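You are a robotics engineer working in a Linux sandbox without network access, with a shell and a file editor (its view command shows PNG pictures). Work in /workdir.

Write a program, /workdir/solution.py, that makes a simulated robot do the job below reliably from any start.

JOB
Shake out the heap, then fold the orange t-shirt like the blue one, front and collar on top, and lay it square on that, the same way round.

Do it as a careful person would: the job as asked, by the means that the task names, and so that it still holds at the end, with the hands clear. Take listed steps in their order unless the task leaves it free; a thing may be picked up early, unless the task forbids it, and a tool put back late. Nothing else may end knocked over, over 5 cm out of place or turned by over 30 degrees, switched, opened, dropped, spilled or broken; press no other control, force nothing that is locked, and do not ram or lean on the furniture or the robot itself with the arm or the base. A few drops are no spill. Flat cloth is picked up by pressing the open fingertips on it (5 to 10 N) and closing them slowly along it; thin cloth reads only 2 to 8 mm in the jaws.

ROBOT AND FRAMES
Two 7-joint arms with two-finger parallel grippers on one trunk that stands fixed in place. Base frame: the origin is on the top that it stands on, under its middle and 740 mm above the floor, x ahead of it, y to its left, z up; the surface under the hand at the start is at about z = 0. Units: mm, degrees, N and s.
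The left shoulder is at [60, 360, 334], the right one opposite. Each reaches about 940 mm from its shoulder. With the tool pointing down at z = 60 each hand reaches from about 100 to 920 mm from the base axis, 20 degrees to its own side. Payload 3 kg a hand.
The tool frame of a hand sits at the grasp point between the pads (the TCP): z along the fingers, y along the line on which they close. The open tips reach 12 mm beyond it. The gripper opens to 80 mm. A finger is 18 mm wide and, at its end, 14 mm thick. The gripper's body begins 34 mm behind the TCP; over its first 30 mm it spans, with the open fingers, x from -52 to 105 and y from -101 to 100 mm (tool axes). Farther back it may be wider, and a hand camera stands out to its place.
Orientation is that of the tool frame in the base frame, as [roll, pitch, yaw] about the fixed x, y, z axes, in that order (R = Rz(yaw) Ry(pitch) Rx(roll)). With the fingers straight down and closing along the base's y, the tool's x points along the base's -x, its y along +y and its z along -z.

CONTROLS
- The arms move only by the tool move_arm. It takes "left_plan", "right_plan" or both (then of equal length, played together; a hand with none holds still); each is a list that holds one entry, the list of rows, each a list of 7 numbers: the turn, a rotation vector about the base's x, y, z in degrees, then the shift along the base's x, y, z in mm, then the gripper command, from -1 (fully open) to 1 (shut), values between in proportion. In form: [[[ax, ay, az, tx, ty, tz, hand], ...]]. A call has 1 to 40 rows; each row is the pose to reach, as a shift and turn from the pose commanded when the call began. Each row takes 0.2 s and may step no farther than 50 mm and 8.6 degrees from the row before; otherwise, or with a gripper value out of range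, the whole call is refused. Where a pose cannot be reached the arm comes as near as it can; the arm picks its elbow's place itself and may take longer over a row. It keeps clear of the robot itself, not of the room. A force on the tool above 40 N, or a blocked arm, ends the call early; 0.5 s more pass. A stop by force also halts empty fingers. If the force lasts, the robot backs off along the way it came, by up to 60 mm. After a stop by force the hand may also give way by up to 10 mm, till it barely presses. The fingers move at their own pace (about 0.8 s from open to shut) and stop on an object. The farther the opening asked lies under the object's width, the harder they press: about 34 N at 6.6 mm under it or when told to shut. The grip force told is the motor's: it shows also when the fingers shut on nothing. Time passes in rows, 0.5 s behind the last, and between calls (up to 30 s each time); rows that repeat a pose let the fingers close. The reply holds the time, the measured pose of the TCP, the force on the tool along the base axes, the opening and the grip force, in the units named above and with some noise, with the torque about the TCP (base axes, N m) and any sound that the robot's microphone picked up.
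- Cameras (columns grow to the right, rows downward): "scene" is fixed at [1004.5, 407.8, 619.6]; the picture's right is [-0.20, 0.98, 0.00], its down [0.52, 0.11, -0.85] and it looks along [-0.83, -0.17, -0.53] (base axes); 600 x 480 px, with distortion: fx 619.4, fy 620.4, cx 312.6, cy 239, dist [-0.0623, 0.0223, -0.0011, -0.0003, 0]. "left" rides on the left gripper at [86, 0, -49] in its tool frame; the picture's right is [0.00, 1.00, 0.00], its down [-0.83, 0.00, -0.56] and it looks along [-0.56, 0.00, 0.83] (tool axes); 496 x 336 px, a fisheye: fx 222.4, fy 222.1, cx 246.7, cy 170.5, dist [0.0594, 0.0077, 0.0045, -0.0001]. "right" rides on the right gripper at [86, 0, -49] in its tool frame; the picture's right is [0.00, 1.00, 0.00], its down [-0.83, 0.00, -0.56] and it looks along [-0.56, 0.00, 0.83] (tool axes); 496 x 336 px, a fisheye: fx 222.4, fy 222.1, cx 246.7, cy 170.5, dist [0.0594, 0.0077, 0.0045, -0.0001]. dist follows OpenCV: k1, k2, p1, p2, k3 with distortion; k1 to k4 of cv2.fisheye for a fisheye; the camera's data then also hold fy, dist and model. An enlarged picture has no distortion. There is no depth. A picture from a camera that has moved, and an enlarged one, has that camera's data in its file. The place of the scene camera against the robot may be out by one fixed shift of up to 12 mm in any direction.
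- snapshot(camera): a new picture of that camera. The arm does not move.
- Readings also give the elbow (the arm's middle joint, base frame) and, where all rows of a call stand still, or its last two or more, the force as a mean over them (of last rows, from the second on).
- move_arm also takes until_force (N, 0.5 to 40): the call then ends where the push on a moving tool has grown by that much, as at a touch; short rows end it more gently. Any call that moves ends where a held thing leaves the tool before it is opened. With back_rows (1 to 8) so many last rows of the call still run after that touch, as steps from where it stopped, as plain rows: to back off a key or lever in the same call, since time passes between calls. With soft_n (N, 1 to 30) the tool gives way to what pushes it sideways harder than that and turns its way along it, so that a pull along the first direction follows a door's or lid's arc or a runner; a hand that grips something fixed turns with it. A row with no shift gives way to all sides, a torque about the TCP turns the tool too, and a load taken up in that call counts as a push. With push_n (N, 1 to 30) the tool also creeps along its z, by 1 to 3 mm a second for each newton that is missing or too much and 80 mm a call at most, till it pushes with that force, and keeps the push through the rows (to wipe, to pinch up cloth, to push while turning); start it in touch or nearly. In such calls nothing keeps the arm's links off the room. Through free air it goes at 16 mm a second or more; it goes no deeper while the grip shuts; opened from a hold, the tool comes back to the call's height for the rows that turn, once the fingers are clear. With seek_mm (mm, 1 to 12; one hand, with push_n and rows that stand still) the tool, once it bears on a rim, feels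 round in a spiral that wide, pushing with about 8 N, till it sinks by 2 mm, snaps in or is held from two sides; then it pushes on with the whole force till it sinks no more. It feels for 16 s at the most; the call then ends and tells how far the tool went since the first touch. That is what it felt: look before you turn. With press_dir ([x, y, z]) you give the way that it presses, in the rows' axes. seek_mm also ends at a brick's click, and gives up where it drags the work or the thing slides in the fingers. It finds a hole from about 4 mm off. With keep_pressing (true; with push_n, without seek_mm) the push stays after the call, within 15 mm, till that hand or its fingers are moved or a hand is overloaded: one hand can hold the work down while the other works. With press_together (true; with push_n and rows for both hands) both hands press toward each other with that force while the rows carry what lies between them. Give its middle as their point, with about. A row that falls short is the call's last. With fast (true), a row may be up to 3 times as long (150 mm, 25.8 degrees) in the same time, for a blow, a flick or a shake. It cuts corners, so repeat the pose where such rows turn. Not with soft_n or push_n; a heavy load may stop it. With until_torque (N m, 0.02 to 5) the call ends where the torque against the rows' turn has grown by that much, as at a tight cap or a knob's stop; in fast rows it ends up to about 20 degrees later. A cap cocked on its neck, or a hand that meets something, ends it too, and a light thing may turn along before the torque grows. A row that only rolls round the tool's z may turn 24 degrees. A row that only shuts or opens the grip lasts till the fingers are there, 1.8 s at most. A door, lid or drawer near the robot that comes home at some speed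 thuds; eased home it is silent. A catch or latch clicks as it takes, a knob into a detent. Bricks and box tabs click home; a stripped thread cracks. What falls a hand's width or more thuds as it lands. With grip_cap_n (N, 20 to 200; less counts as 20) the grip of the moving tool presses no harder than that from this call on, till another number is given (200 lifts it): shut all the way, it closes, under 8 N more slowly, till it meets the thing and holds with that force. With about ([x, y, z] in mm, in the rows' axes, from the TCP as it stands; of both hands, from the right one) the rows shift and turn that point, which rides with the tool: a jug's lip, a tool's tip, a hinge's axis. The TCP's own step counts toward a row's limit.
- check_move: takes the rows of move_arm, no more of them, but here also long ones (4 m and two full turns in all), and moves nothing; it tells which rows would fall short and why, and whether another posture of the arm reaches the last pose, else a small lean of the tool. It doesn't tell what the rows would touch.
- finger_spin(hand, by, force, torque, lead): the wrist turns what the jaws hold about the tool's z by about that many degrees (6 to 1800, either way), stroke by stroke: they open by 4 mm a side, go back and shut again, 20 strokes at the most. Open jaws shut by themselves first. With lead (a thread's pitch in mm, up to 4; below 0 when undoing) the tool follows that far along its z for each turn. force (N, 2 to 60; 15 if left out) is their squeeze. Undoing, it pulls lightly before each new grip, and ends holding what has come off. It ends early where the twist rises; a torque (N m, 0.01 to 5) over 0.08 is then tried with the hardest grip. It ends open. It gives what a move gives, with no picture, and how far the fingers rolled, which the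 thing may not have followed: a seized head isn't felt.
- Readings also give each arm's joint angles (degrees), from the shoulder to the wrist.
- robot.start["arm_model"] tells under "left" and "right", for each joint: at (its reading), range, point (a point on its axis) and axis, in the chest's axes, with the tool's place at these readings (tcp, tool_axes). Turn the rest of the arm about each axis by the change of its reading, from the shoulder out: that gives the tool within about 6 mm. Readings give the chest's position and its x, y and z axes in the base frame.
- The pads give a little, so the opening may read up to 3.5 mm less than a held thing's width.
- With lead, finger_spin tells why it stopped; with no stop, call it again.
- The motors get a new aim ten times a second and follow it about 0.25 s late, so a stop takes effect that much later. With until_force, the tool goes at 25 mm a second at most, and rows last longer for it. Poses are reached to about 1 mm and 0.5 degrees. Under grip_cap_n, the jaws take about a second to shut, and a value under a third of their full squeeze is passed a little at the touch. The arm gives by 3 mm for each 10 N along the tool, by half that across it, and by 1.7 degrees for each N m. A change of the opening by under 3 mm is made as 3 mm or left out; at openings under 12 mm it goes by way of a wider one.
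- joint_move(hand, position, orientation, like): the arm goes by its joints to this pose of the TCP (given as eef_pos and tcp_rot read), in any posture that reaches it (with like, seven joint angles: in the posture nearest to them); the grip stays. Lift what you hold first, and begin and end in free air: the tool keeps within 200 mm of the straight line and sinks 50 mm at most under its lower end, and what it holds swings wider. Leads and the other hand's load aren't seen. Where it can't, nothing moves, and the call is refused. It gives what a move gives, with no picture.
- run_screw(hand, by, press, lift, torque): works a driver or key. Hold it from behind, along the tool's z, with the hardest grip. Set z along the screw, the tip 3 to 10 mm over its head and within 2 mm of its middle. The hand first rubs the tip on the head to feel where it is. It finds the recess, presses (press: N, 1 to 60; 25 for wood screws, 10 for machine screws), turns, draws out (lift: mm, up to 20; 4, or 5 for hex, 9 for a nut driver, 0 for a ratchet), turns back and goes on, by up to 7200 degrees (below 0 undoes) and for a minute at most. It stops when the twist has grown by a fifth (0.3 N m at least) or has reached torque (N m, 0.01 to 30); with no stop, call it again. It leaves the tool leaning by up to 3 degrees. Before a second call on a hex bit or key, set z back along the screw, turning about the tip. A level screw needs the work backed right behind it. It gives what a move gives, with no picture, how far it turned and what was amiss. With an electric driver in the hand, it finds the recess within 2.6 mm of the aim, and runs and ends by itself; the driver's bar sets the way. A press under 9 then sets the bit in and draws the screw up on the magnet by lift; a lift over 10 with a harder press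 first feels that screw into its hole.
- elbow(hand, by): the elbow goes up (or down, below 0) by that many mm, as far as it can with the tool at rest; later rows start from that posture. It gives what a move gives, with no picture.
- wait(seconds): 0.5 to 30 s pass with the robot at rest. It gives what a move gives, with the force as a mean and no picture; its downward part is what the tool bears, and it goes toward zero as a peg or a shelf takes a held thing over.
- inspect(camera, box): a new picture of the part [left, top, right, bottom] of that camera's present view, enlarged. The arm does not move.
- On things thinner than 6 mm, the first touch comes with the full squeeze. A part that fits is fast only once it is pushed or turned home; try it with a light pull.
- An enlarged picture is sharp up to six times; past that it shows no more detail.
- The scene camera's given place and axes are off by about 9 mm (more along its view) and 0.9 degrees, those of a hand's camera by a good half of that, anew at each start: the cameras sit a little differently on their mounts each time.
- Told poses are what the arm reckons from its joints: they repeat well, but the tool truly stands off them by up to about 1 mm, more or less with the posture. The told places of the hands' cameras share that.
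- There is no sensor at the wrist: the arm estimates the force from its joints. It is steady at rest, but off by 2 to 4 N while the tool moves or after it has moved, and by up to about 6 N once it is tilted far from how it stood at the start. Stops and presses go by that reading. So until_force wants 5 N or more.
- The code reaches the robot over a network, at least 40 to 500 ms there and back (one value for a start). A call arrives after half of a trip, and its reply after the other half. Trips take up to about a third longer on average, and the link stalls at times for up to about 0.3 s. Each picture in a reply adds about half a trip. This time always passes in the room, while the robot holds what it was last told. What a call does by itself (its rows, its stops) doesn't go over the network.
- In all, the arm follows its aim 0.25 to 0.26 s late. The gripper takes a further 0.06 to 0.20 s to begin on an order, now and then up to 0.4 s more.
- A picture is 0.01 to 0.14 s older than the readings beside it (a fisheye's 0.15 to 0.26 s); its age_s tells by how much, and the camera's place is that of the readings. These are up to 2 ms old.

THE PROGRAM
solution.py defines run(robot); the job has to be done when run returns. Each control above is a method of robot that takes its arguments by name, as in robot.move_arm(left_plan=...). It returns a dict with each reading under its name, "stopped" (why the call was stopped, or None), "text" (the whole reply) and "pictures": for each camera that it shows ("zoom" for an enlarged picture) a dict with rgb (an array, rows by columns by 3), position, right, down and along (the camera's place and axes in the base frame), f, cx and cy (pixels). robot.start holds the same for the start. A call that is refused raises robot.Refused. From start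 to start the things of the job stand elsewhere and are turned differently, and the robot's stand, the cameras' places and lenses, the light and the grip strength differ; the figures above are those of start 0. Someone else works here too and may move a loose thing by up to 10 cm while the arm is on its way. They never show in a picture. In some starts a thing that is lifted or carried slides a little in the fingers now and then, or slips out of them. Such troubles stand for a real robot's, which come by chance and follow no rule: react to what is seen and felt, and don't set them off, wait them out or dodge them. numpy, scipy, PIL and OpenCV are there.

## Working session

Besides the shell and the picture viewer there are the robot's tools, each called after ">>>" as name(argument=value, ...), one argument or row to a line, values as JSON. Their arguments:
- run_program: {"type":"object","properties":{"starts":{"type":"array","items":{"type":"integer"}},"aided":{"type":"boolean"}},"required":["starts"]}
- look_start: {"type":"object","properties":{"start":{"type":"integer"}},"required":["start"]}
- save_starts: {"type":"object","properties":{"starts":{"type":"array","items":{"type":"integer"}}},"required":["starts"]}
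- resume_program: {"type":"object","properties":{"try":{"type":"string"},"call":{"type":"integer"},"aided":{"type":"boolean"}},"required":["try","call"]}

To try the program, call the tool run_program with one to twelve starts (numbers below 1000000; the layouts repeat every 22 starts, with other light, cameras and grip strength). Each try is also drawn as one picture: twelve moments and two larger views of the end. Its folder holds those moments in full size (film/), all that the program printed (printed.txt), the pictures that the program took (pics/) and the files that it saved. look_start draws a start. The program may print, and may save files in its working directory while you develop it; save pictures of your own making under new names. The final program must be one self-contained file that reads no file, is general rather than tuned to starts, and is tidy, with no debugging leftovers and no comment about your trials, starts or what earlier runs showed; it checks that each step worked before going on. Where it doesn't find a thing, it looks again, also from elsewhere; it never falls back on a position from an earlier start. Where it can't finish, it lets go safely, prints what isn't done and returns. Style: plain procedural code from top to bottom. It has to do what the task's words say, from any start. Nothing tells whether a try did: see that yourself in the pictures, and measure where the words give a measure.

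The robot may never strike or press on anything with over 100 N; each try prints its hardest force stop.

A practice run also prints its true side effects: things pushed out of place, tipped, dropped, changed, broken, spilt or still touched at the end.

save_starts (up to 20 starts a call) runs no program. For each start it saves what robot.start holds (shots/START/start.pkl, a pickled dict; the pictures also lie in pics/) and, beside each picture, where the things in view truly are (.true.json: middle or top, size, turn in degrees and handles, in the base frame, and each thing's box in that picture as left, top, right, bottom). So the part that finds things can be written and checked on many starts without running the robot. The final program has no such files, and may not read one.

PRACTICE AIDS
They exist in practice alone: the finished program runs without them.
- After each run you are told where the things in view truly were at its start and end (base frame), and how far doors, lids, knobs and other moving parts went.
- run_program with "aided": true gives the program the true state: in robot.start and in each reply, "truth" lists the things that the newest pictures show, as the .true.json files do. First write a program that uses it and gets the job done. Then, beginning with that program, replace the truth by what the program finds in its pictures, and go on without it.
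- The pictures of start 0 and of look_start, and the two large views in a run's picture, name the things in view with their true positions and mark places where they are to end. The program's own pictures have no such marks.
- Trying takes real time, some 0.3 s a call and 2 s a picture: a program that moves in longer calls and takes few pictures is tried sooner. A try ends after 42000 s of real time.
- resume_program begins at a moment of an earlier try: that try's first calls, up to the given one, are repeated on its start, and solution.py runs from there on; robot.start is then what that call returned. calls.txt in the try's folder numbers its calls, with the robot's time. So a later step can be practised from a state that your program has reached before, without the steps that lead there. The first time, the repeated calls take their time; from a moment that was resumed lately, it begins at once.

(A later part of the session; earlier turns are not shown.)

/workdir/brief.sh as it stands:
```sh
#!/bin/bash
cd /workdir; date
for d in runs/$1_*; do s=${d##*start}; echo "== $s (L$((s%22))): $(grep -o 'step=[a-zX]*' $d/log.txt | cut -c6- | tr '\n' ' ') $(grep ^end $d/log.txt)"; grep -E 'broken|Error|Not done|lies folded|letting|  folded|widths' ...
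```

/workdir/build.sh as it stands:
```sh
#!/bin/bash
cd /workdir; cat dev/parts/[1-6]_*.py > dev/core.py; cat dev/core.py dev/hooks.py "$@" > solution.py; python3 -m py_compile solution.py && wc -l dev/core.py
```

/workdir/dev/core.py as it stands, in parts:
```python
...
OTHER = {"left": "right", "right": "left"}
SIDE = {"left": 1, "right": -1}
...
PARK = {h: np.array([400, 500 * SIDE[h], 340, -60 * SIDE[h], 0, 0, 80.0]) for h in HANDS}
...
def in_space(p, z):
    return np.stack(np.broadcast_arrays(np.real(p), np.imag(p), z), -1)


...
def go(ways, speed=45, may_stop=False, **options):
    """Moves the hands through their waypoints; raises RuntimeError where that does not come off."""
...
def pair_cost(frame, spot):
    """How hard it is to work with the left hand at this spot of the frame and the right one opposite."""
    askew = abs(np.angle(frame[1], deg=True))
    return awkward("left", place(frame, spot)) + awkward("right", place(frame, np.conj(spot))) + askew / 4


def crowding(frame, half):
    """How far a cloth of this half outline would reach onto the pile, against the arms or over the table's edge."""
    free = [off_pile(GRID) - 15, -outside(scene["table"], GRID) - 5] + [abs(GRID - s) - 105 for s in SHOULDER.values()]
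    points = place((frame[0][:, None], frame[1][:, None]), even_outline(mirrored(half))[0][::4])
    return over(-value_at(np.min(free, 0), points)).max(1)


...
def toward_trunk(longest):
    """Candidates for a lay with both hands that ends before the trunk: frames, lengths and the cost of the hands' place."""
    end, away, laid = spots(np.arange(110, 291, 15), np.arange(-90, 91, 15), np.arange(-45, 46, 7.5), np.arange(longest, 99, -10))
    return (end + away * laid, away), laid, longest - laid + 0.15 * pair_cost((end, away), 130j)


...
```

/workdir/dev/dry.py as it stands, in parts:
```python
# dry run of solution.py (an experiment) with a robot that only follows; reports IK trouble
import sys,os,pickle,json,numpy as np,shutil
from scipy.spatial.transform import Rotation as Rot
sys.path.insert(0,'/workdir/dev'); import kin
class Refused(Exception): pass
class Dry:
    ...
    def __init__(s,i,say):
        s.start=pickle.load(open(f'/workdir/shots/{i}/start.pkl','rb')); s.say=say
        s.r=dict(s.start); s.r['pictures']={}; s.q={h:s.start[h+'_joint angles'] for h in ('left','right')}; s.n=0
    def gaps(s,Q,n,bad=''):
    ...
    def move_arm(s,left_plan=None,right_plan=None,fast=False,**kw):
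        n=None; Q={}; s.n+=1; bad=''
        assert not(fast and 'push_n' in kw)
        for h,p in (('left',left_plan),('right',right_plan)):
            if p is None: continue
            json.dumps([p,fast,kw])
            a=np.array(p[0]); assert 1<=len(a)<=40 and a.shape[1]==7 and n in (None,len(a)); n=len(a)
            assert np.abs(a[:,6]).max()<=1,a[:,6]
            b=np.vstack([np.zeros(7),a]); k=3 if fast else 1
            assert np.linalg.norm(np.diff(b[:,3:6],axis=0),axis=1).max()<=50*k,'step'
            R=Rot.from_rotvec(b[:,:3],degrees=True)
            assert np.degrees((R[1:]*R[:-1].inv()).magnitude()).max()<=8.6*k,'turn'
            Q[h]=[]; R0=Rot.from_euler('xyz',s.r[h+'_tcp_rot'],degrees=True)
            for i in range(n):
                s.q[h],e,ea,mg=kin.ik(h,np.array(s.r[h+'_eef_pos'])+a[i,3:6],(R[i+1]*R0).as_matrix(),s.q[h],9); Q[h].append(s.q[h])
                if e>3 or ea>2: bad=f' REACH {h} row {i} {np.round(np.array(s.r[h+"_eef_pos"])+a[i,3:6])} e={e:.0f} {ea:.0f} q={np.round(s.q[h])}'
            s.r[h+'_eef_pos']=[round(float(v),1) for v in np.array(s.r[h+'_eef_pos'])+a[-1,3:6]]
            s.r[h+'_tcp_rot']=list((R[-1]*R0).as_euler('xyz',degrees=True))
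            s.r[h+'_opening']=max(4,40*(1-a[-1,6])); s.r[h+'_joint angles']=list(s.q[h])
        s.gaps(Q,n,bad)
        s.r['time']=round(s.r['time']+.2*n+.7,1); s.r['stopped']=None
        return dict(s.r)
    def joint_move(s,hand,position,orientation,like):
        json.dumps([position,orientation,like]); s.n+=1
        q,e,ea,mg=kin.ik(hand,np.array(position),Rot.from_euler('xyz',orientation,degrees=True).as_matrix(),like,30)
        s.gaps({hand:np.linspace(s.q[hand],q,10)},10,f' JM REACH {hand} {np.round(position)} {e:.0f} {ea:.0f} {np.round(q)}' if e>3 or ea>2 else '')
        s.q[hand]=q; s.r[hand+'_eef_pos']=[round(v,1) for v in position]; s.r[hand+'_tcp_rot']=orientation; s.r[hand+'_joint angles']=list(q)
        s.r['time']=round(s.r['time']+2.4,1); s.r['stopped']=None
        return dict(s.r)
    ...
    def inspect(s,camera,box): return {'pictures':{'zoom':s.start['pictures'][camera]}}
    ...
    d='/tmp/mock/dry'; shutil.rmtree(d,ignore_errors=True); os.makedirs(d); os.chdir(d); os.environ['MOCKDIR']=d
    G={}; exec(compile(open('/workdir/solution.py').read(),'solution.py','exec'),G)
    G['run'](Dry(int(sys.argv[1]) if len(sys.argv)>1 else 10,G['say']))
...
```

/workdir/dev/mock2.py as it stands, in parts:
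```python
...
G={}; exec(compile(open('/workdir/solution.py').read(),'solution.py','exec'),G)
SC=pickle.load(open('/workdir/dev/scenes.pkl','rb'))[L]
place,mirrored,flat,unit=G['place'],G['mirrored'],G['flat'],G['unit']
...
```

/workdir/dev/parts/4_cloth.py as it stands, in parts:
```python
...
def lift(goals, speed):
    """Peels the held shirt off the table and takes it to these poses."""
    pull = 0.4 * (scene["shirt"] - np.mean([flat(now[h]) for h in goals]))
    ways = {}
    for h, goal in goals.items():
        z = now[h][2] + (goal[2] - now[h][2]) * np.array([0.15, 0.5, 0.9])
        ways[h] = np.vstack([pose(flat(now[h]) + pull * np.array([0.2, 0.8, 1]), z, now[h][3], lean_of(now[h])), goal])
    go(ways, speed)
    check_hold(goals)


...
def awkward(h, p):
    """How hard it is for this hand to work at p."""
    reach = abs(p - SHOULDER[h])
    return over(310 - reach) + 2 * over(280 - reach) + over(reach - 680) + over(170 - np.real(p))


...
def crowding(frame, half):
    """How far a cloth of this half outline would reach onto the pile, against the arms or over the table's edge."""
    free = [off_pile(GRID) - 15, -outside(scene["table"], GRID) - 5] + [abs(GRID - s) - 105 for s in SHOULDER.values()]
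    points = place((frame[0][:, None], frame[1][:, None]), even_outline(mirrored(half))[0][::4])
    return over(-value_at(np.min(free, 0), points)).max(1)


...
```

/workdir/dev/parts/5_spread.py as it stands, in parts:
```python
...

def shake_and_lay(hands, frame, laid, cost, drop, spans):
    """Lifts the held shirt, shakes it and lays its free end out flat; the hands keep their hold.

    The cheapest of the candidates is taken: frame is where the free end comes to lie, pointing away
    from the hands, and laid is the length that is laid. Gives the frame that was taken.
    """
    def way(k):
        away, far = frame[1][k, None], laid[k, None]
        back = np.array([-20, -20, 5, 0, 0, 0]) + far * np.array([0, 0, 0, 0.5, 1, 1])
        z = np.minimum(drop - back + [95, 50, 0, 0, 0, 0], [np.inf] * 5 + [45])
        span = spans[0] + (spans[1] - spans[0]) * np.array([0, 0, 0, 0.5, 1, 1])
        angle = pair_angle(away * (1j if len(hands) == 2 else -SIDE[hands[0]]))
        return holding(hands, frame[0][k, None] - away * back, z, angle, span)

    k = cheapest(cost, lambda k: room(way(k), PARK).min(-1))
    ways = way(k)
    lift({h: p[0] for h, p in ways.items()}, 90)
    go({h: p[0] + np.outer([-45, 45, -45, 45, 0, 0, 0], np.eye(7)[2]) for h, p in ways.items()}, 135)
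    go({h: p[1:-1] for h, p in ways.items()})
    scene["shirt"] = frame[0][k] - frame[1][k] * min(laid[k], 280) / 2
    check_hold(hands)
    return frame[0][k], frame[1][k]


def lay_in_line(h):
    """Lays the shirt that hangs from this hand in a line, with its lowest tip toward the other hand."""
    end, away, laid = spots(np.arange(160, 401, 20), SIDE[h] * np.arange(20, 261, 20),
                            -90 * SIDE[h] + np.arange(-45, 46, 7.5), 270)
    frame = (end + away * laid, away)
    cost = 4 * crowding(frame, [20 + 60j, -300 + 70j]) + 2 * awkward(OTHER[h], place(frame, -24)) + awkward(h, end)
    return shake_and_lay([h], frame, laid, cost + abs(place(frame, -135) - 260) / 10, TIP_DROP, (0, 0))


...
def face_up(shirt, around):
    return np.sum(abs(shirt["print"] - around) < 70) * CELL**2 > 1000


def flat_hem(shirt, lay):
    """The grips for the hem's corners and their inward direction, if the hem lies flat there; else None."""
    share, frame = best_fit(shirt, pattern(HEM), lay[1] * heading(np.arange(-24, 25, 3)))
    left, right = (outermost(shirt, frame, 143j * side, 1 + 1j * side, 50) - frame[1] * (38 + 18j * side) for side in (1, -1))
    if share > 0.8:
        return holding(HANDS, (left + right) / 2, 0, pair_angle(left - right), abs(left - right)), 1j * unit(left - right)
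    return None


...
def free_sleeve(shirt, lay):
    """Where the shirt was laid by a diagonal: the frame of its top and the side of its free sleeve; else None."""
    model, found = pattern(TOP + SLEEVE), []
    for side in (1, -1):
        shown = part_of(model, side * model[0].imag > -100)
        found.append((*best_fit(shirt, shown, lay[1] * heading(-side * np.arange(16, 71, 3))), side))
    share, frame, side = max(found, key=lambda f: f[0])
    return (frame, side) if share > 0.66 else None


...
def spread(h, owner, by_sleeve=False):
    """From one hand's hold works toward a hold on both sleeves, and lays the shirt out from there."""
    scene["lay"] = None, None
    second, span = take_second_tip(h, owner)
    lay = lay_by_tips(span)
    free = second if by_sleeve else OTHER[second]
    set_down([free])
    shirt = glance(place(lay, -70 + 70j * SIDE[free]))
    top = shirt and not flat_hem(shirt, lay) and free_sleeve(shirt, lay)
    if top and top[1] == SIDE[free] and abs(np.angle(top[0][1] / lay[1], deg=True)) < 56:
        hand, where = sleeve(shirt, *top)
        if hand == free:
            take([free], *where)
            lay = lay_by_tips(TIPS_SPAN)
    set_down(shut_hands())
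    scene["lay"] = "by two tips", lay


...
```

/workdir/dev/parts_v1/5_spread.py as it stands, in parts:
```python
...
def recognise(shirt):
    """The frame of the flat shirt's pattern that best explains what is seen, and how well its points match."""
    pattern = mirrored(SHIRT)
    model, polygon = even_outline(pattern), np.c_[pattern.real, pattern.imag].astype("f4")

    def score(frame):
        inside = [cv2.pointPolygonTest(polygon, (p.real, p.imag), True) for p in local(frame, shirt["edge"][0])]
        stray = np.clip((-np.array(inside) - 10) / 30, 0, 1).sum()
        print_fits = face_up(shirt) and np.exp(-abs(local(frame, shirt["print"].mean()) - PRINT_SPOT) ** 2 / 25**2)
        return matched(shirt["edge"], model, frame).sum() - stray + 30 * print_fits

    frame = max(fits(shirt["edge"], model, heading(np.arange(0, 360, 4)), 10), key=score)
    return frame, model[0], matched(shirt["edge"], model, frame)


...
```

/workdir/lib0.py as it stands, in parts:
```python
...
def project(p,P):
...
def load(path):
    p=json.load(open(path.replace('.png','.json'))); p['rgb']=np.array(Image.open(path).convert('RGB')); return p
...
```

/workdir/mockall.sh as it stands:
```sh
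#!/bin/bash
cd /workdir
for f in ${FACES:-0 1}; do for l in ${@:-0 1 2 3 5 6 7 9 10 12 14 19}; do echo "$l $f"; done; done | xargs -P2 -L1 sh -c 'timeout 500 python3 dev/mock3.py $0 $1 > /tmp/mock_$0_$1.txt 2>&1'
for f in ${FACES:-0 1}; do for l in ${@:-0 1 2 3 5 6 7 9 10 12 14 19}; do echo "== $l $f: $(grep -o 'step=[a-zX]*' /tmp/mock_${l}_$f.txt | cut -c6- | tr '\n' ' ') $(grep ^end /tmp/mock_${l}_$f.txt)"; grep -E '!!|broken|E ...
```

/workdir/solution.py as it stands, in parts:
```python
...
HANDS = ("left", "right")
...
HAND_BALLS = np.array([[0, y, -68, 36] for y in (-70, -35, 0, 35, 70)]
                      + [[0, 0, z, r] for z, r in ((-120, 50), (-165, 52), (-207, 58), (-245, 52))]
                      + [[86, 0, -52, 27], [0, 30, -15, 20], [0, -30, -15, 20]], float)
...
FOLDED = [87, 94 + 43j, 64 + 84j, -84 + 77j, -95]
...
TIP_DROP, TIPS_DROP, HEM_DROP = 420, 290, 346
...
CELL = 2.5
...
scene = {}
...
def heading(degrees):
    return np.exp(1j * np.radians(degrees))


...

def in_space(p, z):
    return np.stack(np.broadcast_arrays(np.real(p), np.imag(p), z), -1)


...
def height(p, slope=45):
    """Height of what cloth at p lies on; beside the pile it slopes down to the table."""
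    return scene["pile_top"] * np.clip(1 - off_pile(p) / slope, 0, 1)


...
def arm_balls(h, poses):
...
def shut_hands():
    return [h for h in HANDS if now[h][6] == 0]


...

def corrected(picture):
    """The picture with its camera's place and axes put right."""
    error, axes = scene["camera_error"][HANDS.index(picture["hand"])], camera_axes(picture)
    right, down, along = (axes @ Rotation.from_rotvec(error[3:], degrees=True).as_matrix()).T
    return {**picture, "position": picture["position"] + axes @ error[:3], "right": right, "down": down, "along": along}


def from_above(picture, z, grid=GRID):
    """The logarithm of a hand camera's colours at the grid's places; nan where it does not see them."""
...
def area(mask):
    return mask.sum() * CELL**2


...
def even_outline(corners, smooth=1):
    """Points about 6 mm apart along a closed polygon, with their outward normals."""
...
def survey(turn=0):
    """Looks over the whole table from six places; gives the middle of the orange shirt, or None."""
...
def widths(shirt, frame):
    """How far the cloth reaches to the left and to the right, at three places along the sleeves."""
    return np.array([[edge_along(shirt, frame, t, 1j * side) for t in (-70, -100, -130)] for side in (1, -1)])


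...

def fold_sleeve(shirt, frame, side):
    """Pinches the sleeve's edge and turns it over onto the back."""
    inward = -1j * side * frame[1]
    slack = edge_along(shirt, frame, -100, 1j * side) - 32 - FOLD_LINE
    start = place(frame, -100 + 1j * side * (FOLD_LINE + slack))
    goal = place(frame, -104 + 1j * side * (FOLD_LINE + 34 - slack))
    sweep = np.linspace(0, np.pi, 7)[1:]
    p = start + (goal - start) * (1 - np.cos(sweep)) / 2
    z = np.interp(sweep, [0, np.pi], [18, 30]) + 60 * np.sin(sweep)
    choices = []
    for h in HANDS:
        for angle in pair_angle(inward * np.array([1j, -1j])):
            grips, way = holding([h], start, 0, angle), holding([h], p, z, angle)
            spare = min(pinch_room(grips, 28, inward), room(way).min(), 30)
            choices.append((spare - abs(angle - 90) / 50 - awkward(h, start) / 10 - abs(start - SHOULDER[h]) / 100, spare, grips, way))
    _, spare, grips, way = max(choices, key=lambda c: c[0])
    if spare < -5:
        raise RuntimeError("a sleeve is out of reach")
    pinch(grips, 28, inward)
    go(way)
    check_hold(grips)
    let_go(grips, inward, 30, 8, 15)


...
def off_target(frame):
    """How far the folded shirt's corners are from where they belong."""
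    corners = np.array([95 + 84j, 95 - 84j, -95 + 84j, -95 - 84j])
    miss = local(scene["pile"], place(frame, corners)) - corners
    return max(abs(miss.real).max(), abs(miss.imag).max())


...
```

View /tmp/m.png

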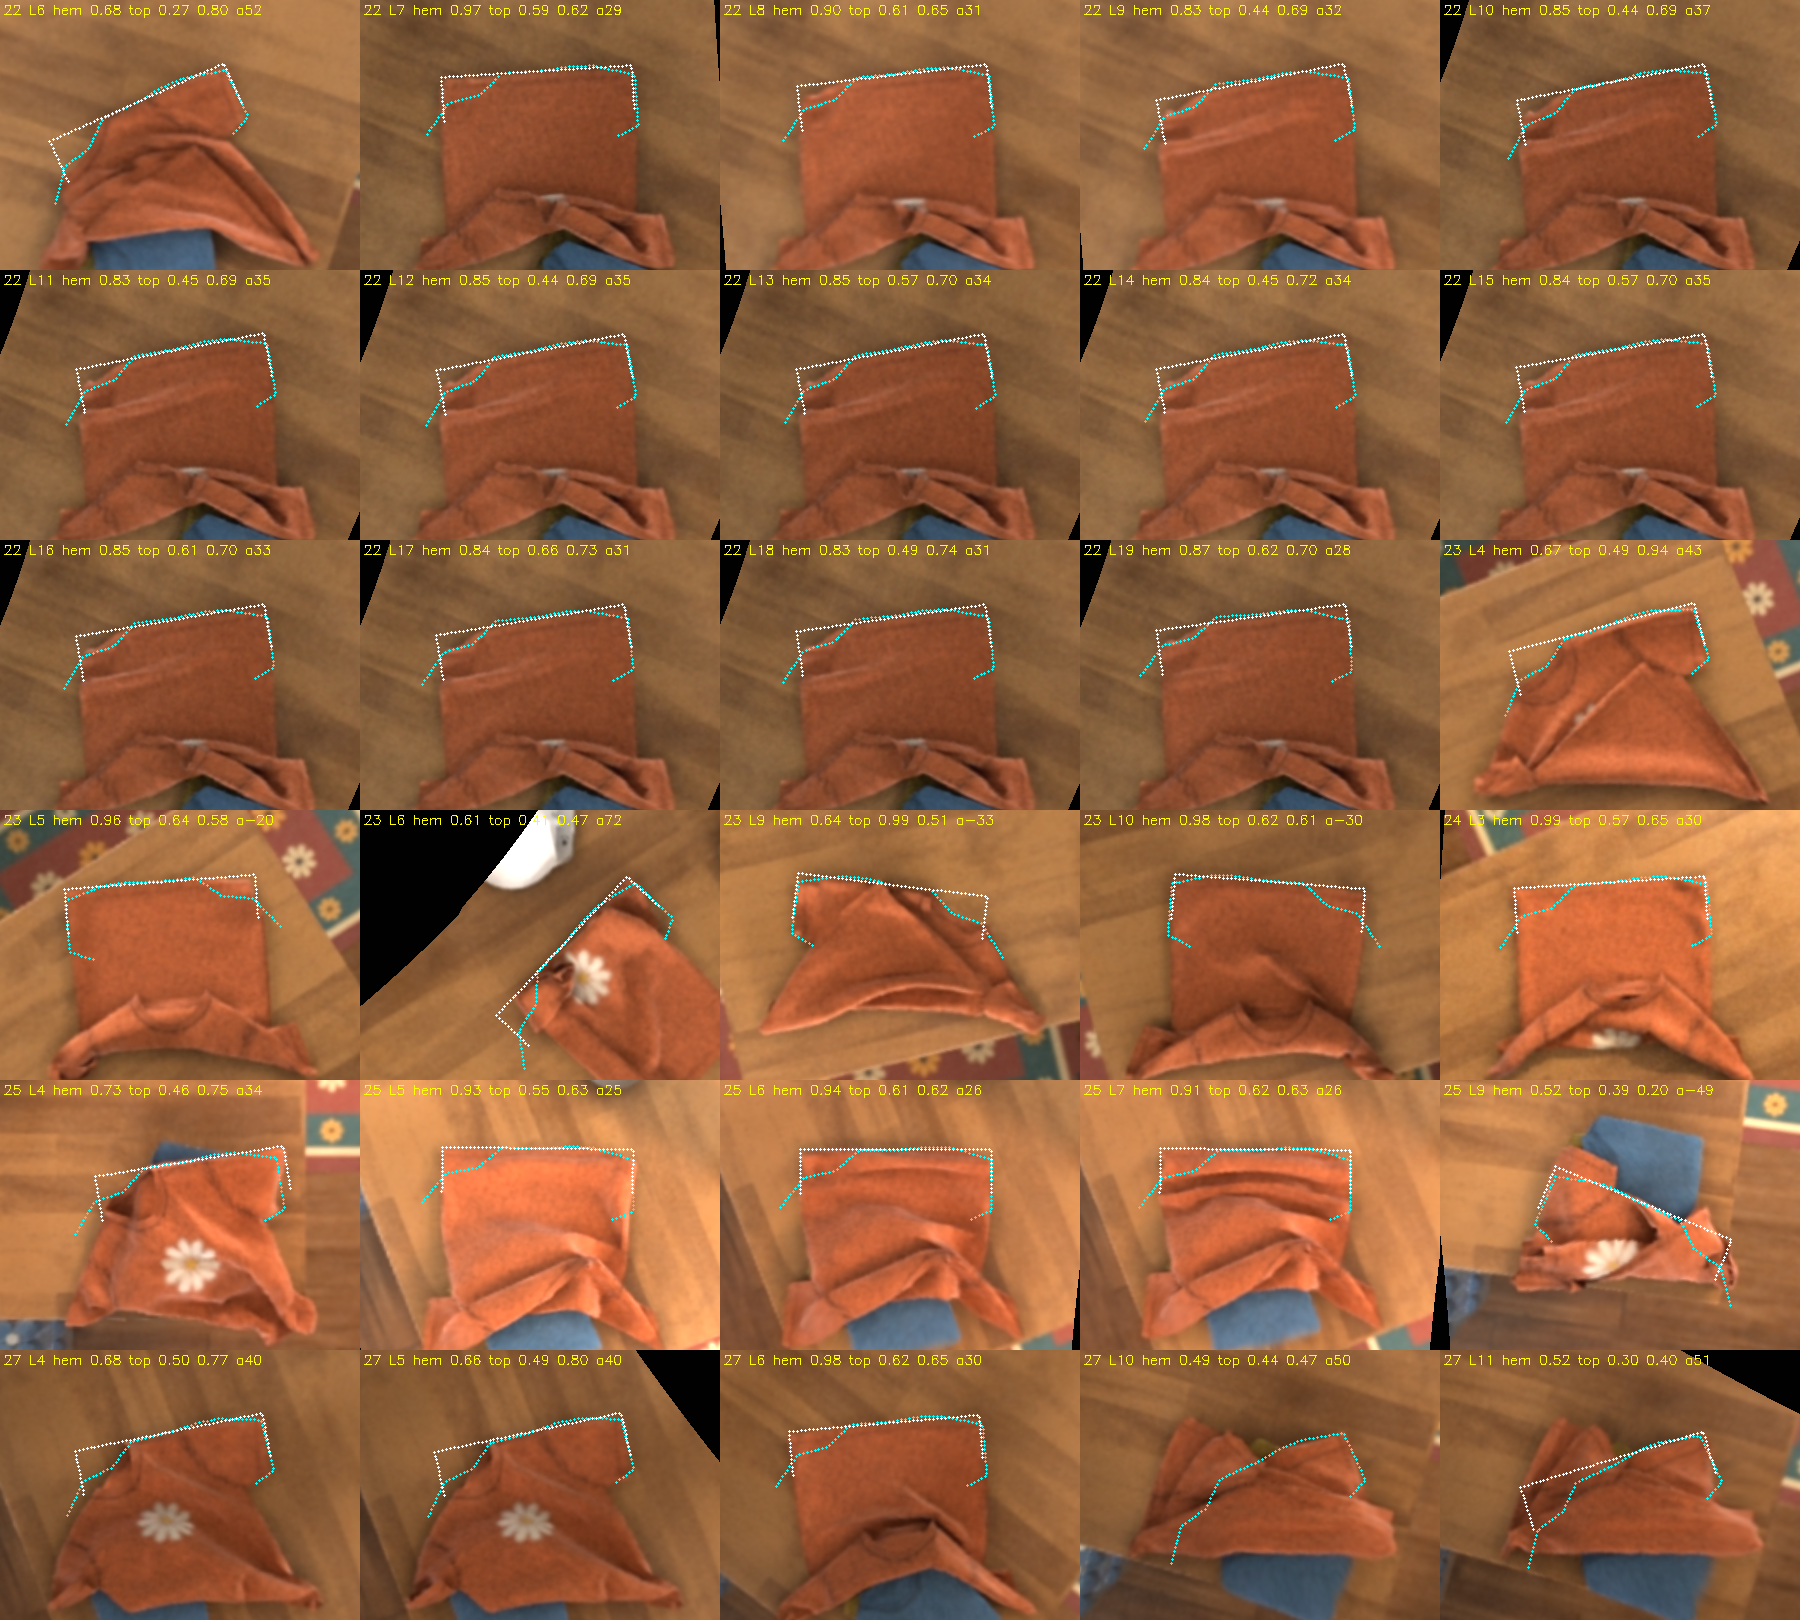

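```bash
cd /workdir; python3 - <<'E'
p='dev/parts/5_spread.py'; s=open(p).read()
s=s.replace("if share > 0.7:\n        return holding","if share > 0.8:\n        return holding").replace("if share > 0.6 else None","if share > 0.66 else None").replace("deg=True)) < 52:","deg=True)) < 56:")
open(p,'w').write(s)
E
cat > dev/hooks.py <<'E'


# ======== dev hooks
import os, time, pickle, traceback
_T0 = time.time(); _N = [0]
_MOCK = os.environ.get("MOCKDIR")
LIMIT = float(os.environ.get("LIMIT", 360))
def say(*a):
    with open("log.txt", "a") as f: f.write(" ".join(map(str, a)) + "\n")
print = say
def _c(p): return f"({p.real:.0f},{p.imag:.0f})"
def _f(fr): return _c(fr[0]) + f"@{np.angle(fr[1], deg=True):.0f}"
def _t(): return f"t={now['reply']['time']:.0f} c={_V.get('calls')}"
def _wrap(name, after=None, before=None):
    f = globals()[name]
    def g(*a, **k):
        if before: before(*a, **k)
        r = f(*a, **k)
        if after: after(r, *a, **k)
        return r
    globals()[name] = g
_V = {"tag": "start"}
def _tag(t): return lambda *a, **k: _V.update(tag=t)
def _save():
    if "im" in _V: cv2.imwrite(_V["name"], _V["im"][::-1, ::-1, ::-1])
def _px(p): q = (np.asarray(p) - _V["o"]) / 1.5; return np.stack([q.imag, q.real], -1).round().astype("i4")
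def _dots(P, c):
    for q in _px(P): cv2.circle(_V["im"], tuple(map(int, q)), 0, c)
def _truth(key):
    return [t for t in _V.get("truth") or [] if key in t["name"]]
def _after_follow(r, pics):
    _V["pic"] = pics[0]
    if len(pics) > 1 or abs(_V.get("pile", 0) - scene["pile"][0]) > 4: say("   pile", _f(scene["pile"]), [(t["centre"], t.get("yaw")) for t in _truth("blue") + _truth("yellow")]); _V["pile"] = scene["pile"][0]
_wrap("follow_pile", _after_follow)
def _after_look(sh, p, z=0):
    _N[0] += 1
    c = sh["middle"] if sh else p
    _V["o"] = c - 300 - 300j; g = _V["o"] + 1.5 * (np.arange(400)[:, None] + 1j * np.arange(400))
    _V["im"] = np.clip(np.exp(np.nan_to_num(from_above(_V["pic"], height(g) + 4, g))) * 1.4, 0, 255).astype("u1")
    _V["name"] = f"v_{_N[0]:02d}.png"
    pickle.dump({"pic": _V["pic"], "scene": dict(scene), "truth": _V.get("truth"), "last": _V.get("last"), "now": {h: now[h] for h in HANDS}}, open(f"s_{_N[0]:02d}.pkl", "wb"))
    if sh: _dots(sh["edge"][0], (0, 255, 0))
    _dots(even_outline(place(scene["pile"], mirrored(FOLDED)))[0][::2], (255, 255, 255))
    if "last" in _V: _dots(place(_V["last"], np.r_[np.arange(-60, 61, 6) * 1j, -np.arange(0, 90, 6)]), (120, 120, 255))
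    for t in _truth("orange"):
        if "own_corners" in t:
            for k, q in enumerate(_px(flat(np.array(t["own_corners"] + [t["neck"]])))): cv2.putText(_V["im"], "o", (int(q[0]) - 4, int(q[1]) + 3), 0, 0.45, [(255, 0, 255), (255, 0, 255), (0, 0, 0), (0, 0, 0), (255, 255, 255)][k], 1)
    _save()
    say(f"L{_N[0]} {_t()} real={time.time()-_T0:.0f} step={_V['tag']}", sh and f"mid {_c(sh['middle'])} area {area(sh['mask'])/1000:.0f} print {len(sh['print'])*CELL**2:.0f} whole {sh['whole']} held {shut_hands()}")
_wrap("glance", _after_look)
def _after_fit(r, sh, model, dirs):
    if r[0] > 0.62: _dots(place(r[1], model[0]), (80, 200, 255)); _save()
    say(f"   fit {len(model[0])} {r[0]:.2f} {_f(r[1])}")
_wrap("best_fit", _after_fit)
_wrap("top_of", lambda r, sh, lay: say("   top", _f((local(lay, r[0][0]), r[0][1] / lay[1])), r[1], widths(sh, r[0]).astype(int).tolist()))
def _before_pinch(grips, opening, inward=0, least=0):
    if "im" in _V:
        for h, g in grips.items():
            d = 1j * heading(g[3]) * opening / 2; m = flat(g) - inward * opening / 2
            cv2.line(_V["im"], *[tuple(map(int, q)) for q in _px([m - d, m + d])], (255, 255, 0) if h == "left" else (0, 255, 255), 2)
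        _save()
    _V["tries"] = []
def _hands(hs): return " ".join(f"{h[0]}{now[h][:6].round().astype(int).tolist()} op {now['reply'][h+'_opening']}" for h in hs)
_wrap("pinch", lambda r, grips, *a, **k: say("   pinch", _t(), _hands(grips), *_V["tries"]), _before_pinch)
def _after_go(r, ways, speed=45, may_stop=False, **k):
    R = now["reply"]
    if may_stop:
        h = list(ways)[0]; _V["tries"].append(f"[z{R[h+'_eef_pos'][2]} F{R[h+'_wrist_force'][2]:.0f}{' STOP' if R['stopped'] else ''}" if k else f"{R[h+'_opening']}{' STOP' if R['stopped'] else ''}]")
    for h in ways:
        if not _MOCK:
            e = np.linalg.norm(arm_balls(h, now[h])[0][len(HAND_BALLS)] - R[h + "_elbow"])
            if e > 130 and abs(e - _V.get("e", 0)) > 30: _V["e"] = e; say("   elbow off", h, round(e), now[h].round().tolist(), R[h + "_joint angles"])
_wrap("go", _after_go)
def _after_lay(r, hands, frame, laid, cost, drop, spans):
    _V["last"] = r; _V["tag"] = {TIP_DROP: "line", TIPS_DROP: "tips", HEM_DROP: "hem"}[drop]
    say("   laid", _V["tag"], _f(r), _t(), _hands(hands))
_wrap("shake_and_lay", _after_lay)
_wrap("fold_sleeve", None, _tag("sleeve")); _wrap("fold_in_half", None, _tag("folded")); _wrap("carry", None, _tag("carried"))
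_wrap("let_go", None, lambda hs, *a, **k: say("   release", _t(), _hands(hs)))
_wrap("recover", None, lambda k: say("   recover", _t(), _hands(HANDS), _V.get("tries", "")) or _V.update(tag=_V["tag"].rstrip("X") + "X"))
_wrap("survey", lambda r, *a: say("survey", _t(), r, "pile" in scene and (_f(scene["pile"]), round(scene["pile_top"]), scene["table"][1].round().tolist(), scene["camera_error"].round(1).tolist())))
_wrap("fold_sleeves", lambda r, *a: say("   widths", widths(*r).astype(int).tolist(), _f(r[1])))
def _after_folded(r, sh):
    q = local(r or scene["pile"], sh["edge"][0])
    say("   folded", r and (_f((local(scene["pile"], r[0]), r[1] / scene["pile"][1])), round(off_target(r))), "size", round(np.ptp(q.real)), round(np.ptp(q.imag)))
    if not _MOCK:
        z = now["robot"].inspect(camera=_V["pic"]["hand"], box=[178, 60, 318, 200])["pictures"]["zoom"]["rgb"]
        cv2.imwrite(f"z_{_N[0]:02d}.png", z[..., ::-1])
_wrap("folded_frame", _after_folded)
def _before_adv():
    if now["reply"]["time"] - now["robot"].start["time"] > LIMIT: raise SystemError("dev time limit")
_wrap("advance", None, _before_adv)
_run = run
class _Spy:
    def __init__(s, r): s.r = r; s.start = r.start; s.Refused = r.Refused; _V["calls"] = 0
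    def __getattr__(s, name):
        def f(**k):
            try: out = getattr(s.r, name)(**k)
            except s.Refused as e: say("   REFUSED", name, str(e)[:160], k.get("position", "")); raise
            _V["calls"] += 1
            if name == "snapshot": _V["truth"] = out.get("truth")
            return out
        return f
def run(robot):
    try: _run(_Spy(robot))
    except Exception: say(traceback.format_exc()[-900:])
    say("end", _t(), f"real={time.time()-_T0:.0f}")
E
cat > dev/mock3.py <<'E'
# scripted cloth + IK check for the v2 program: mock3.py <layout> [variant]
import sys,os,pickle,numpy as np,cv2,shutil
from scipy.spatial.transform import Rotation as Rot
sys.path.insert(0,'/workdir/dev'); sys.path.insert(0,'/workdir'); import cal
from dry import Dry
from lib0 import project
L=int(sys.argv[1]); VAR=int(sys.argv[2]) if len(sys.argv)>2 else 0
d=f'/tmp/mock/{L}_{VAR}'; shutil.rmtree(d,ignore_errors=True); os.makedirs(d); os.chdir(d); os.environ['MOCKDIR']=d; os.environ['LIMIT']='700'
G={}; exec(compile(open('/workdir/solution.py').read(),'solution.py','exec'),G)
SC=pickle.load(open('/workdir/dev/scenes.pkl','rb'))[L]
place,mirrored,flat,unit,local=G['place'],G['mirrored'],G['flat'],G['unit'],G['local']
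C={'poly':SC['heap']+np.exp(1j*np.arange(14)*np.pi/7)*np.tile([105,80],7),'daisy':None,'tips':0,'hem':0,'line':0}
def dense(p): return np.concatenate([np.linspace(a,b,12) for a,b in zip(p,np.roll(p,-1))])
class M(Dry):
    def __init__(s,i): super().__init__(i,G['say']); s.sv=cal.survey(i)
    def move_arm(s,**k):
        r=super().move_arm(**k)
        for h in ('left','right'): s.r[h+'_opening']=r[h+'_opening']=max(r[h+'_opening'],5)
        return r
    def snapshot(s,camera):
        s.r['time']+=.4; s.n+=1
        for k,(h,p) in enumerate(s.sv):
            if h==camera: s.sv.pop(k); return {'pictures':{camera:p}}
        p=dict(s.start['pictures'][camera]); R=Rot.from_euler('xyz',s.r[camera+'_tcp_rot'],degrees=True)
        p['position']=list(np.array(s.r[camera+'_eef_pos'])+R.apply([86,0,-49]));p['right']=R.apply([0,1,0]);p['down']=R.apply([-.828,0,-.561]);p['along']=R.apply([-.561,0,.828])
        q=G['corrected']({**p,'hand':camera})
        im=np.zeros_like(p['rgb']); im[:]=(130,90,55)
        def fill(poly,z,c):
            u,v,_=project(q,G['in_space'](poly,z)); cv2.fillPoly(im,[(np.c_[u,v]*16).astype('i4')],c,cv2.LINE_8,4)
        fill(dense(place(SC['pile'],mirrored(G['FOLDED']))),35,(55,75,95))
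        P=dense(C['poly']); fill(P,G['height'](P)+4,(150,78,48))
        if C['daisy'] is not None: P=C['daisy']+43*np.exp(1j*np.arange(20)*np.pi/10); fill(P,G['height'](P)+4,(160,150,135))
        p['rgb']=im
        return {'pictures':{camera:p}}
def laid(fr,hands,frame,l,cost,drop,spans):
    now=G['now']; back=min(local(fr,np.mean([flat(now[h]) for h in hands])).real-50,-150); C['daisy']=None
    def cut(P): q=local(fr,dense(P)); return place(fr,np.maximum(q.real,back)+1j*q.imag)
    if drop==420:
        C['line']+=1; s=-130 if C['line']==1 else -8
        C['poly']=place(fr,np.array([s,s-50+45j,-290+50j,-290-50j,s-60-55j]))
    elif drop==290:
        C['tips']+=1
        if C['tips']==1:
            holder=sys._getframe(4).f_locals; free=G['OTHER'][holder['second']]; side=G['SIDE'][free]*(-1 if VAR else 1)
            S=mirrored(G['TOP']+G['SLEEVE']+[-372+143j]); f=(0,G['heading'](-36*side)); P=place(f,S); P=P-P.real.max()-1j*place(f,-145).imag
            C['poly']=cut(place(fr,P))
        else: C['poly']=cut(place(fr,mirrored([0,143j,-200+143j,-260+180j])))
    else:
        C['hem']+=1; C['fr']=fr
        C['poly']=cut(place(fr,mirrored(G['TOP']+[-75+185j,-160+185j,-170+146j,-372+143j])))
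        if VAR and C['hem']==1: C['daisy']=place(fr,-140)
G['_wrap']('shake_and_lay',laid)
def sleeve(r,shirt,frame,s):
    q=local(C['fr'],C['poly']); lim=88+np.maximum(-q.real-150,0)*.25; C['poly']=place(C['fr'],q.real+1j*s*np.minimum(q.imag*s,lim))
G['_wrap']('fold_sleeve',sleeve)
def packet(fr): C['poly']=place(fr,mirrored([88,97+48j,82+84j,-96+82j,-96])); C['daisy']=place(fr,-48)
def lg(r,hands,toward,*a):
    if len(hands)==2: packet((G['scene']['shirt'],toward))
G['_wrap']('let_go',lg); G['_wrap']('carry',lambda *a: packet(G['scene']['pile']))
G['run'](M(L)); print(open('log.txt').read())
E
sed -i 's/mock2/mock3/; s/step=\[a-z\]\*/step=[a-zX]*/' mockall.sh brief.sh; ./build.sh; time python3 dev/mock3.py 3 0 | cut -c1-200
```

```text
1147 dev/core.py
survey t=18 c=15 (181.8733318505338+153.87789145907473j) ('(393,16)@-119', 41, [449.0, 257.0, 257.0, 431.0], [[7.4, 1.0, -2.3, 0.0, -0.2, 0.1], [1.3, 5.5, -8.1, -0.2, -0.6, -0.8]])
   pile (393,16)@-120 []
L1 t=24 c=19 real=5 step=start mid (190,154) area 26 print 0 whole True held []
   pinch t=35 c=24 r[195, 155, 14, 90, 0, 0] op 5 [z15.4 F0 5]
   laid line (156,14)@128 t=43 c=27 r[320, -200, 150, 128, 4, 1] op 5
L2 t=46 c=30 real=6 step=line mid (293,-162) area 14 print 0 whole True held ['right']
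L3 t=54 c=35 real=6 step=line mid (293,-161) area 14 print 0 whole True held []
   pinch t=65 c=40 l[250, -109, 14, -75, 0, 0] op 5 [z15.4 F0 5]
   laid line (156,-14)@-128 t=74 c=43 l[320, 200, 150, -128, 4, -1] op 5
L4 t=76 c=46 real=7 step=line mid (253,116) area 26 print 0 whole True held ['left']
   pinch t=85 c=50 r[176, 11, 14, 60, 0, 0] op 5 [z15.4 F0 5]
   laid tips (455,-65)@-30 t=92 c=53 l[355, 143, 100, -120, 0, 0] op 5 r[225, -83, 100, 60, 0, 0] op 5
y", line 1138, in run
    if advance():
       ~~~~~~~^^
  File "solution.py", line 1165, in g
    r = f(*a, **k)
  File "solution.py", line 1127, in advance
    return spread_anyhow(shirt)
  File "solution.py", line 952, in spread_anyhow
    spread(h, None if heap else h)
    ~~~~~~^^^^^^^^^^^^^^^^^^^^^^^^
  File "solution.py", line 921, in spread
    lay = lay_by_tips(span)
  File "solution.py", line 823, in lay_by_tips
    return shake_and_lay(HANDS, frame, laid, cost, TIPS_DROP, (span, min(span, 260)))
  File "solution.py", line 1166, in g
    if after: after(r, *a, **k)
              ~~~~~^^^^^^^^^^^^
  File "/workdir/dev/mock3.py", line 44, in laid
    holder=sys._getframe(4).f_locals; free=G['OTHER'][holder['second']]; side=G['SIDE'][free]*(-1 if VAR else 1)
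                                                      ~~~~~~^^^^^^^^^^
KeyError: "local variable ''second'' is not defined"

end t=92 c=53 real=7

real	0m7.620s
user	0m7.216s
sys	0m0.471s
```

```bash
cd /workdir; sed -i "s/holder=sys._getframe(4).f_locals; free=G\['OTHER'\]\[holder\['second'\]\]/holder=[f.frame.f_locals for f in __import__('inspect').stack() if f.function=='spread'][0]; free=G['OTHER'][holder['second']]/" dev/mock3.py
cat > dev/t3.py <<'E'
import sys,pickle,numpy as np
G={}; exec(open('/workdir/dev/core.py').read(),G); globals().update({k:v for k,v in G.items() if not k.startswith('__')})
SC=pickle.load(open('/workdir/dev/scenes.pkl','rb'))
scene.update(SC[3],pile_top=41); now.update(PARK)
frame, laid, cost = toward_trunk(190)
c=crowding(frame, [150j, -90 + 170j, -190 + 170j]); p=pair_cost(frame, -30 + 128j); t=cost+6*c+p
for k in np.argsort(t)[:12]: print(np.round(frame[0][k]),round(np.angle(frame[1][k],deg=True)),laid[k],cost[k].round(),c[k].round(),p[k].round())
E
python3 dev/t3.py
```

```text
(455-65j) -30 190 1.0 6.0 7.0
(455-80j) -30 190 1.0 9.0 7.0
(446-75j) -30 180 11.0 9.0 7.0
(440-80j) -30 190 2.0 11.0 7.0
(466-58j) -23 190 1.0 11.0 6.0
(441-86j) -38 190 1.0 11.0 9.0
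(446-90j) -30 180 13.0 10.0 7.0
(456-69j) -23 180 12.0 10.0 6.0
(466-43j) -23 190 1.0 12.0 6.0
(276+21j) -23 180 78.0 0.0 8.0
(276-21j) 23 180 78.0 0.0 8.0
(282+25j) -23 170 81.0 0.0 6.0
```

```bash
cd /workdir; python3 - <<'E'
p='dev/parts/4_cloth.py'; s=open(p).read()
s=s.replace('''    points = place((frame[0][:, None], frame[1][:, None]), even_outline(mirrored(half))[0][::4])
''','''    rim = even_outline(mirrored(half))[0]
    points = place((frame[0][:, None], frame[1][:, None]), np.r_[rim[::4], (rim[::12] + rim.mean()) / 2])
''')
open(p,'w').write(s)
E
./build.sh; time python3 dev/mock3.py 3 0 | cut -c1-200
```

```text
1148 dev/core.py
survey t=18 c=15 (181.8733318505338+153.87789145907473j) ('(393,16)@-119', 41, [449.0, 257.0, 257.0, 431.0], [[7.4, 1.0, -2.3, 0.0, -0.2, 0.1], [1.3, 5.5, -8.1, -0.2, -0.6, -0.8]])
   pile (393,16)@-120 []
L1 t=24 c=19 real=4 step=start mid (190,154) area 26 print 0 whole True held []
   pinch t=35 c=24 r[195, 155, 14, 90, 0, 0] op 5 [z15.4 F0 5]
   laid line (156,14)@128 t=43 c=27 r[320, -200, 150, 128, 4, 1] op 5
L2 t=46 c=30 real=5 step=line mid (293,-162) area 14 print 0 whole True held ['right']
L3 t=54 c=35 real=5 step=line mid (293,-161) area 14 print 0 whole True held []
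   pinch t=65 c=40 l[250, -109, 14, -75, 0, 0] op 5 [z15.4 F0 5]
   laid line (156,-14)@-128 t=74 c=43 l[320, 200, 150, -128, 4, -1] op 5
L4 t=76 c=46 real=5 step=line mid (253,116) area 26 print 0 whole True held ['left']
   pinch t=85 c=50 r[176, 11, 14, 60, 0, 0] op 5 [z15.4 F0 5]
   laid tips (275,15)@0 t=92 c=53 l[125, 145, 140, -90, 30, -12] op 5 r[125, -115, 140, 90, 22, 9] op 5
!! call 48 gap -2 pole 63 
L5 t=97 c=57 real=6 step=tips mid (159,32) area 56 print 0 whole False held ['right']
   fit 70 0.63 (261,24)@-9
   fit 79 1.00 (226,-69)@-35
   fit 78 0.50 (264,192)@19
Traceback (most recent call last):
  File "solution.py", line 1253, in run
    try: _run(_Spy(robot))
         ~~~~^^^^^^^^^^^^^
  File "solution.py", line 1139, in run
    if advance():
       ~~~~~~~^^
  File "solution.py", line 1166, in g
    r = f(*a, **k)
  File "solution.py", line 1128, in advance
    return spread_anyhow(shirt)
  File "solution.py", line 953, in spread_anyhow
    spread(h, None if heap else h)
    ~~~~~~^^^^^^^^^^^^^^^^^^^^^^^^
  File "solution.py", line 928, in spread
    hand, where = sleeve(shirt, *top)
                  ~~~~~~^^^^^^^^^^^^^
  File "solution.py", line 882, in sleeve
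    hand = HANDS[(side < 0) != face_up(shirt, place(frame, -145))]
           ~~~~~^^^^^^^^^^^^^^^^^^^^^^^^^^^^^^^^^^^^^^^^^^^^^^^^^^
TypeError: tuple indices must be integers or slices, not numpy.bool

end t=97 c=57 real=6

real	0m6.379s
user	0m6.293s
sys	0m0.349s
```

```bash
cd /workdir; python3 - <<'E'
p='dev/parts/4_cloth.py'; s=open(p).read()
i=s.index('    pull = 0.4'); j=s.index('    go(ways, speed)')
s=s[:i]+'''    start, end = (np.mean([flat(poses[h]) for h in goals]) for poses in (now, goals))
    share = np.array([0.05, 0.3, 0.8, 1])
    detour = (scene["shirt"] - start) * np.array([0.08, 0.3, 0.4, 0]) - (end - start) * share * (share < 1)
    ways = {}
    for h, goal in goals.items():
        ways[h] = now[h] + np.outer(share, goal - now[h])
        ways[h][:, :3] += in_space(detour, (goal[2] - now[h][2]) * np.array([0.1, 0.2, 0.1, 0]))
'''+s[j:]
open(p,'w').write(s)
p='dev/parts/5_spread.py'; s=open(p).read()
s=s.replace('''HANDS[(side < 0) != face_up(shirt, place(frame, -145))]''','''"left" if (side > 0) != face_up(shirt, place(frame, -145)) else "right"''')
s=s.replace('''    cost = 4 * crowding(frame, [20 + 60j, -300 + 70j]) + 2 * awkward(OTHER[h], place(frame, -24)) + awkward(h, end)
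    return shake_and_lay([h], frame, laid, cost + abs(place(frame, -135) - 260) / 10, TIP_DROP, (0, 0))
''','''    cost = 4 * crowding(frame, [20 + 60j, -300 + 70j]) + 2 * awkward(OTHER[h], place(frame, -24)) + awkward(h, end) / 2
    cost += abs(frame[0] - 250 + 120j * SIDE[h]) / 3
    return shake_and_lay([h], frame, laid, cost, TIP_DROP, (0, 0))
''')
open(p,'w').write(s)
E
./build.sh; time python3 dev/mock3.py 3 0 | cut -c1-200
```

```text
1151 dev/core.py
survey t=18 c=15 (181.8733318505338+153.87789145907473j) ('(393,16)@-119', 41, [449.0, 257.0, 257.0, 431.0], [[7.4, 1.0, -2.3, 0.0, -0.2, 0.1], [1.3, 5.5, -8.1, -0.2, -0.6, -0.8]])
   pile (393,16)@-120 []
L1 t=24 c=19 real=5 step=start mid (190,154) area 26 print 0 whole True held []
   pinch t=35 c=24 r[195, 155, 14, 90, 0, 0] op 5 [z15.4 F0 5]
   laid line (156,14)@128 t=43 c=27 r[320, -200, 150, 128, 4, 1] op 5
L2 t=46 c=30 real=6 step=line mid (293,-162) area 14 print 0 whole True held ['right']
L3 t=54 c=35 real=6 step=line mid (293,-161) area 14 print 0 whole True held []
   pinch t=65 c=40 l[250, -109, 14, -75, 0, 0] op 5 [z15.4 F0 5]
   laid line (165,-54)@-120 t=73 c=43 l[300, 180, 150, -120, 4, -1] op 5
L4 t=76 c=46 real=7 step=line mid (245,88) area 26 print 0 whole True held ['left']
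   pinch t=84 c=50 r[182, -25, 14, 60, 0, 0] op 5 [z15.4 F0 5]
   laid tips (279,-7)@-7 t=91 c=53 l[127, 144, 120, -98, 30, -12] op 5 r[93, -114, 120, 82, 25, 12] op 5
!! call 48 gap -5 pole 45 
L5 t=96 c=57 real=8 step=tips mid (156,27) area 62 print 0 whole False held ['right']
   fit 70 0.63 (265,3)@-17
   fit 79 1.00 (218,-84)@-43
   fit 78 0.51 (292,165)@10
   pinch t=105 c=61 l[273, 127, 14, -120, 0, 0] op 5 [z15.4 F0 5]
   laid tips (275,15)@0 t=112 c=64 l[125, 145, 140, -90, 30, -12] op 5 r[125, -115, 140, 90, 22, 9] op 5
L6 t=119 c=69 real=8 step=tips mid (175,15) area 59 print 0 whole True held []
   fit 70 1.00 (276,16)@0
   pinch t=134 c=76 l[236, 140, 14, -89, 0, -2] op 5 r[241, -107, 14, 91, 0, 0] op 5 [z15.4 F0 5] [z15.4 F0 5]
   laid hem (280,-15)@0 t=142 c=79 l[110, 113, 176, -90, 20, -9] op 5 r[110, -143, 176, 90, 29, 13] op 5
L7 t=149 c=84 real=9 step=hem mid (163,-15) area 68 print 0 whole True held []
   fit 87 0.88 (282,-15)@-0
   top (2,-0)@-0 True [[182, 187, 187], [182, 189, 187]]
   pinch t=158 c=88 r[182, 140, 14, 180, 0, 0] op 5 [z15.4 F0 5]
   release t=159 c=89 r[178, 40, 30, 180, 0, 0] op 5
   pinch t=171 c=95 l[182, -172, 14, -180, 0, 0] op 5 [z15.4 F0 5]
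   release t=173 c=96 l[178, -68, 30, -180, 0, 0] op 5
L8 t=180 c=101 real=10 step=sleeve mid (165,-15) area 39 print 0 whole True held []
   widths [[92, 89, 92], [92, 92, 89]] (282,-15)@-0
!! call 92 gap -39 pole 93 
!! call 96 gap -18 pole 79 
!! call 97 gap -21 pole 79 
   pinch t=196 c=108 l[238, 57, 16, -90, 0, 10] op 5 r[238, -87, 16, 90, 0, -10] op 5 [z16.9 F0 5] [z16.9 F0 5]
   pile (393,16)@-119 []
   release t=205 c=113 l[307, 9, 81, -29, -9, 5] op 5 r[433, -61, 81, 151, 9, -5] op 5
L9 t=212 c=118 real=10 step=folded mid (394,18) area 32 print 5925 whole True held []
   folded ('(-0,1)@-1', 2) size 198 174
The orange t-shirt lies folded on the blue one.
end t=212 c=118 real=10

real	0m10.709s
user	0m10.315s
sys	0m0.620s
```

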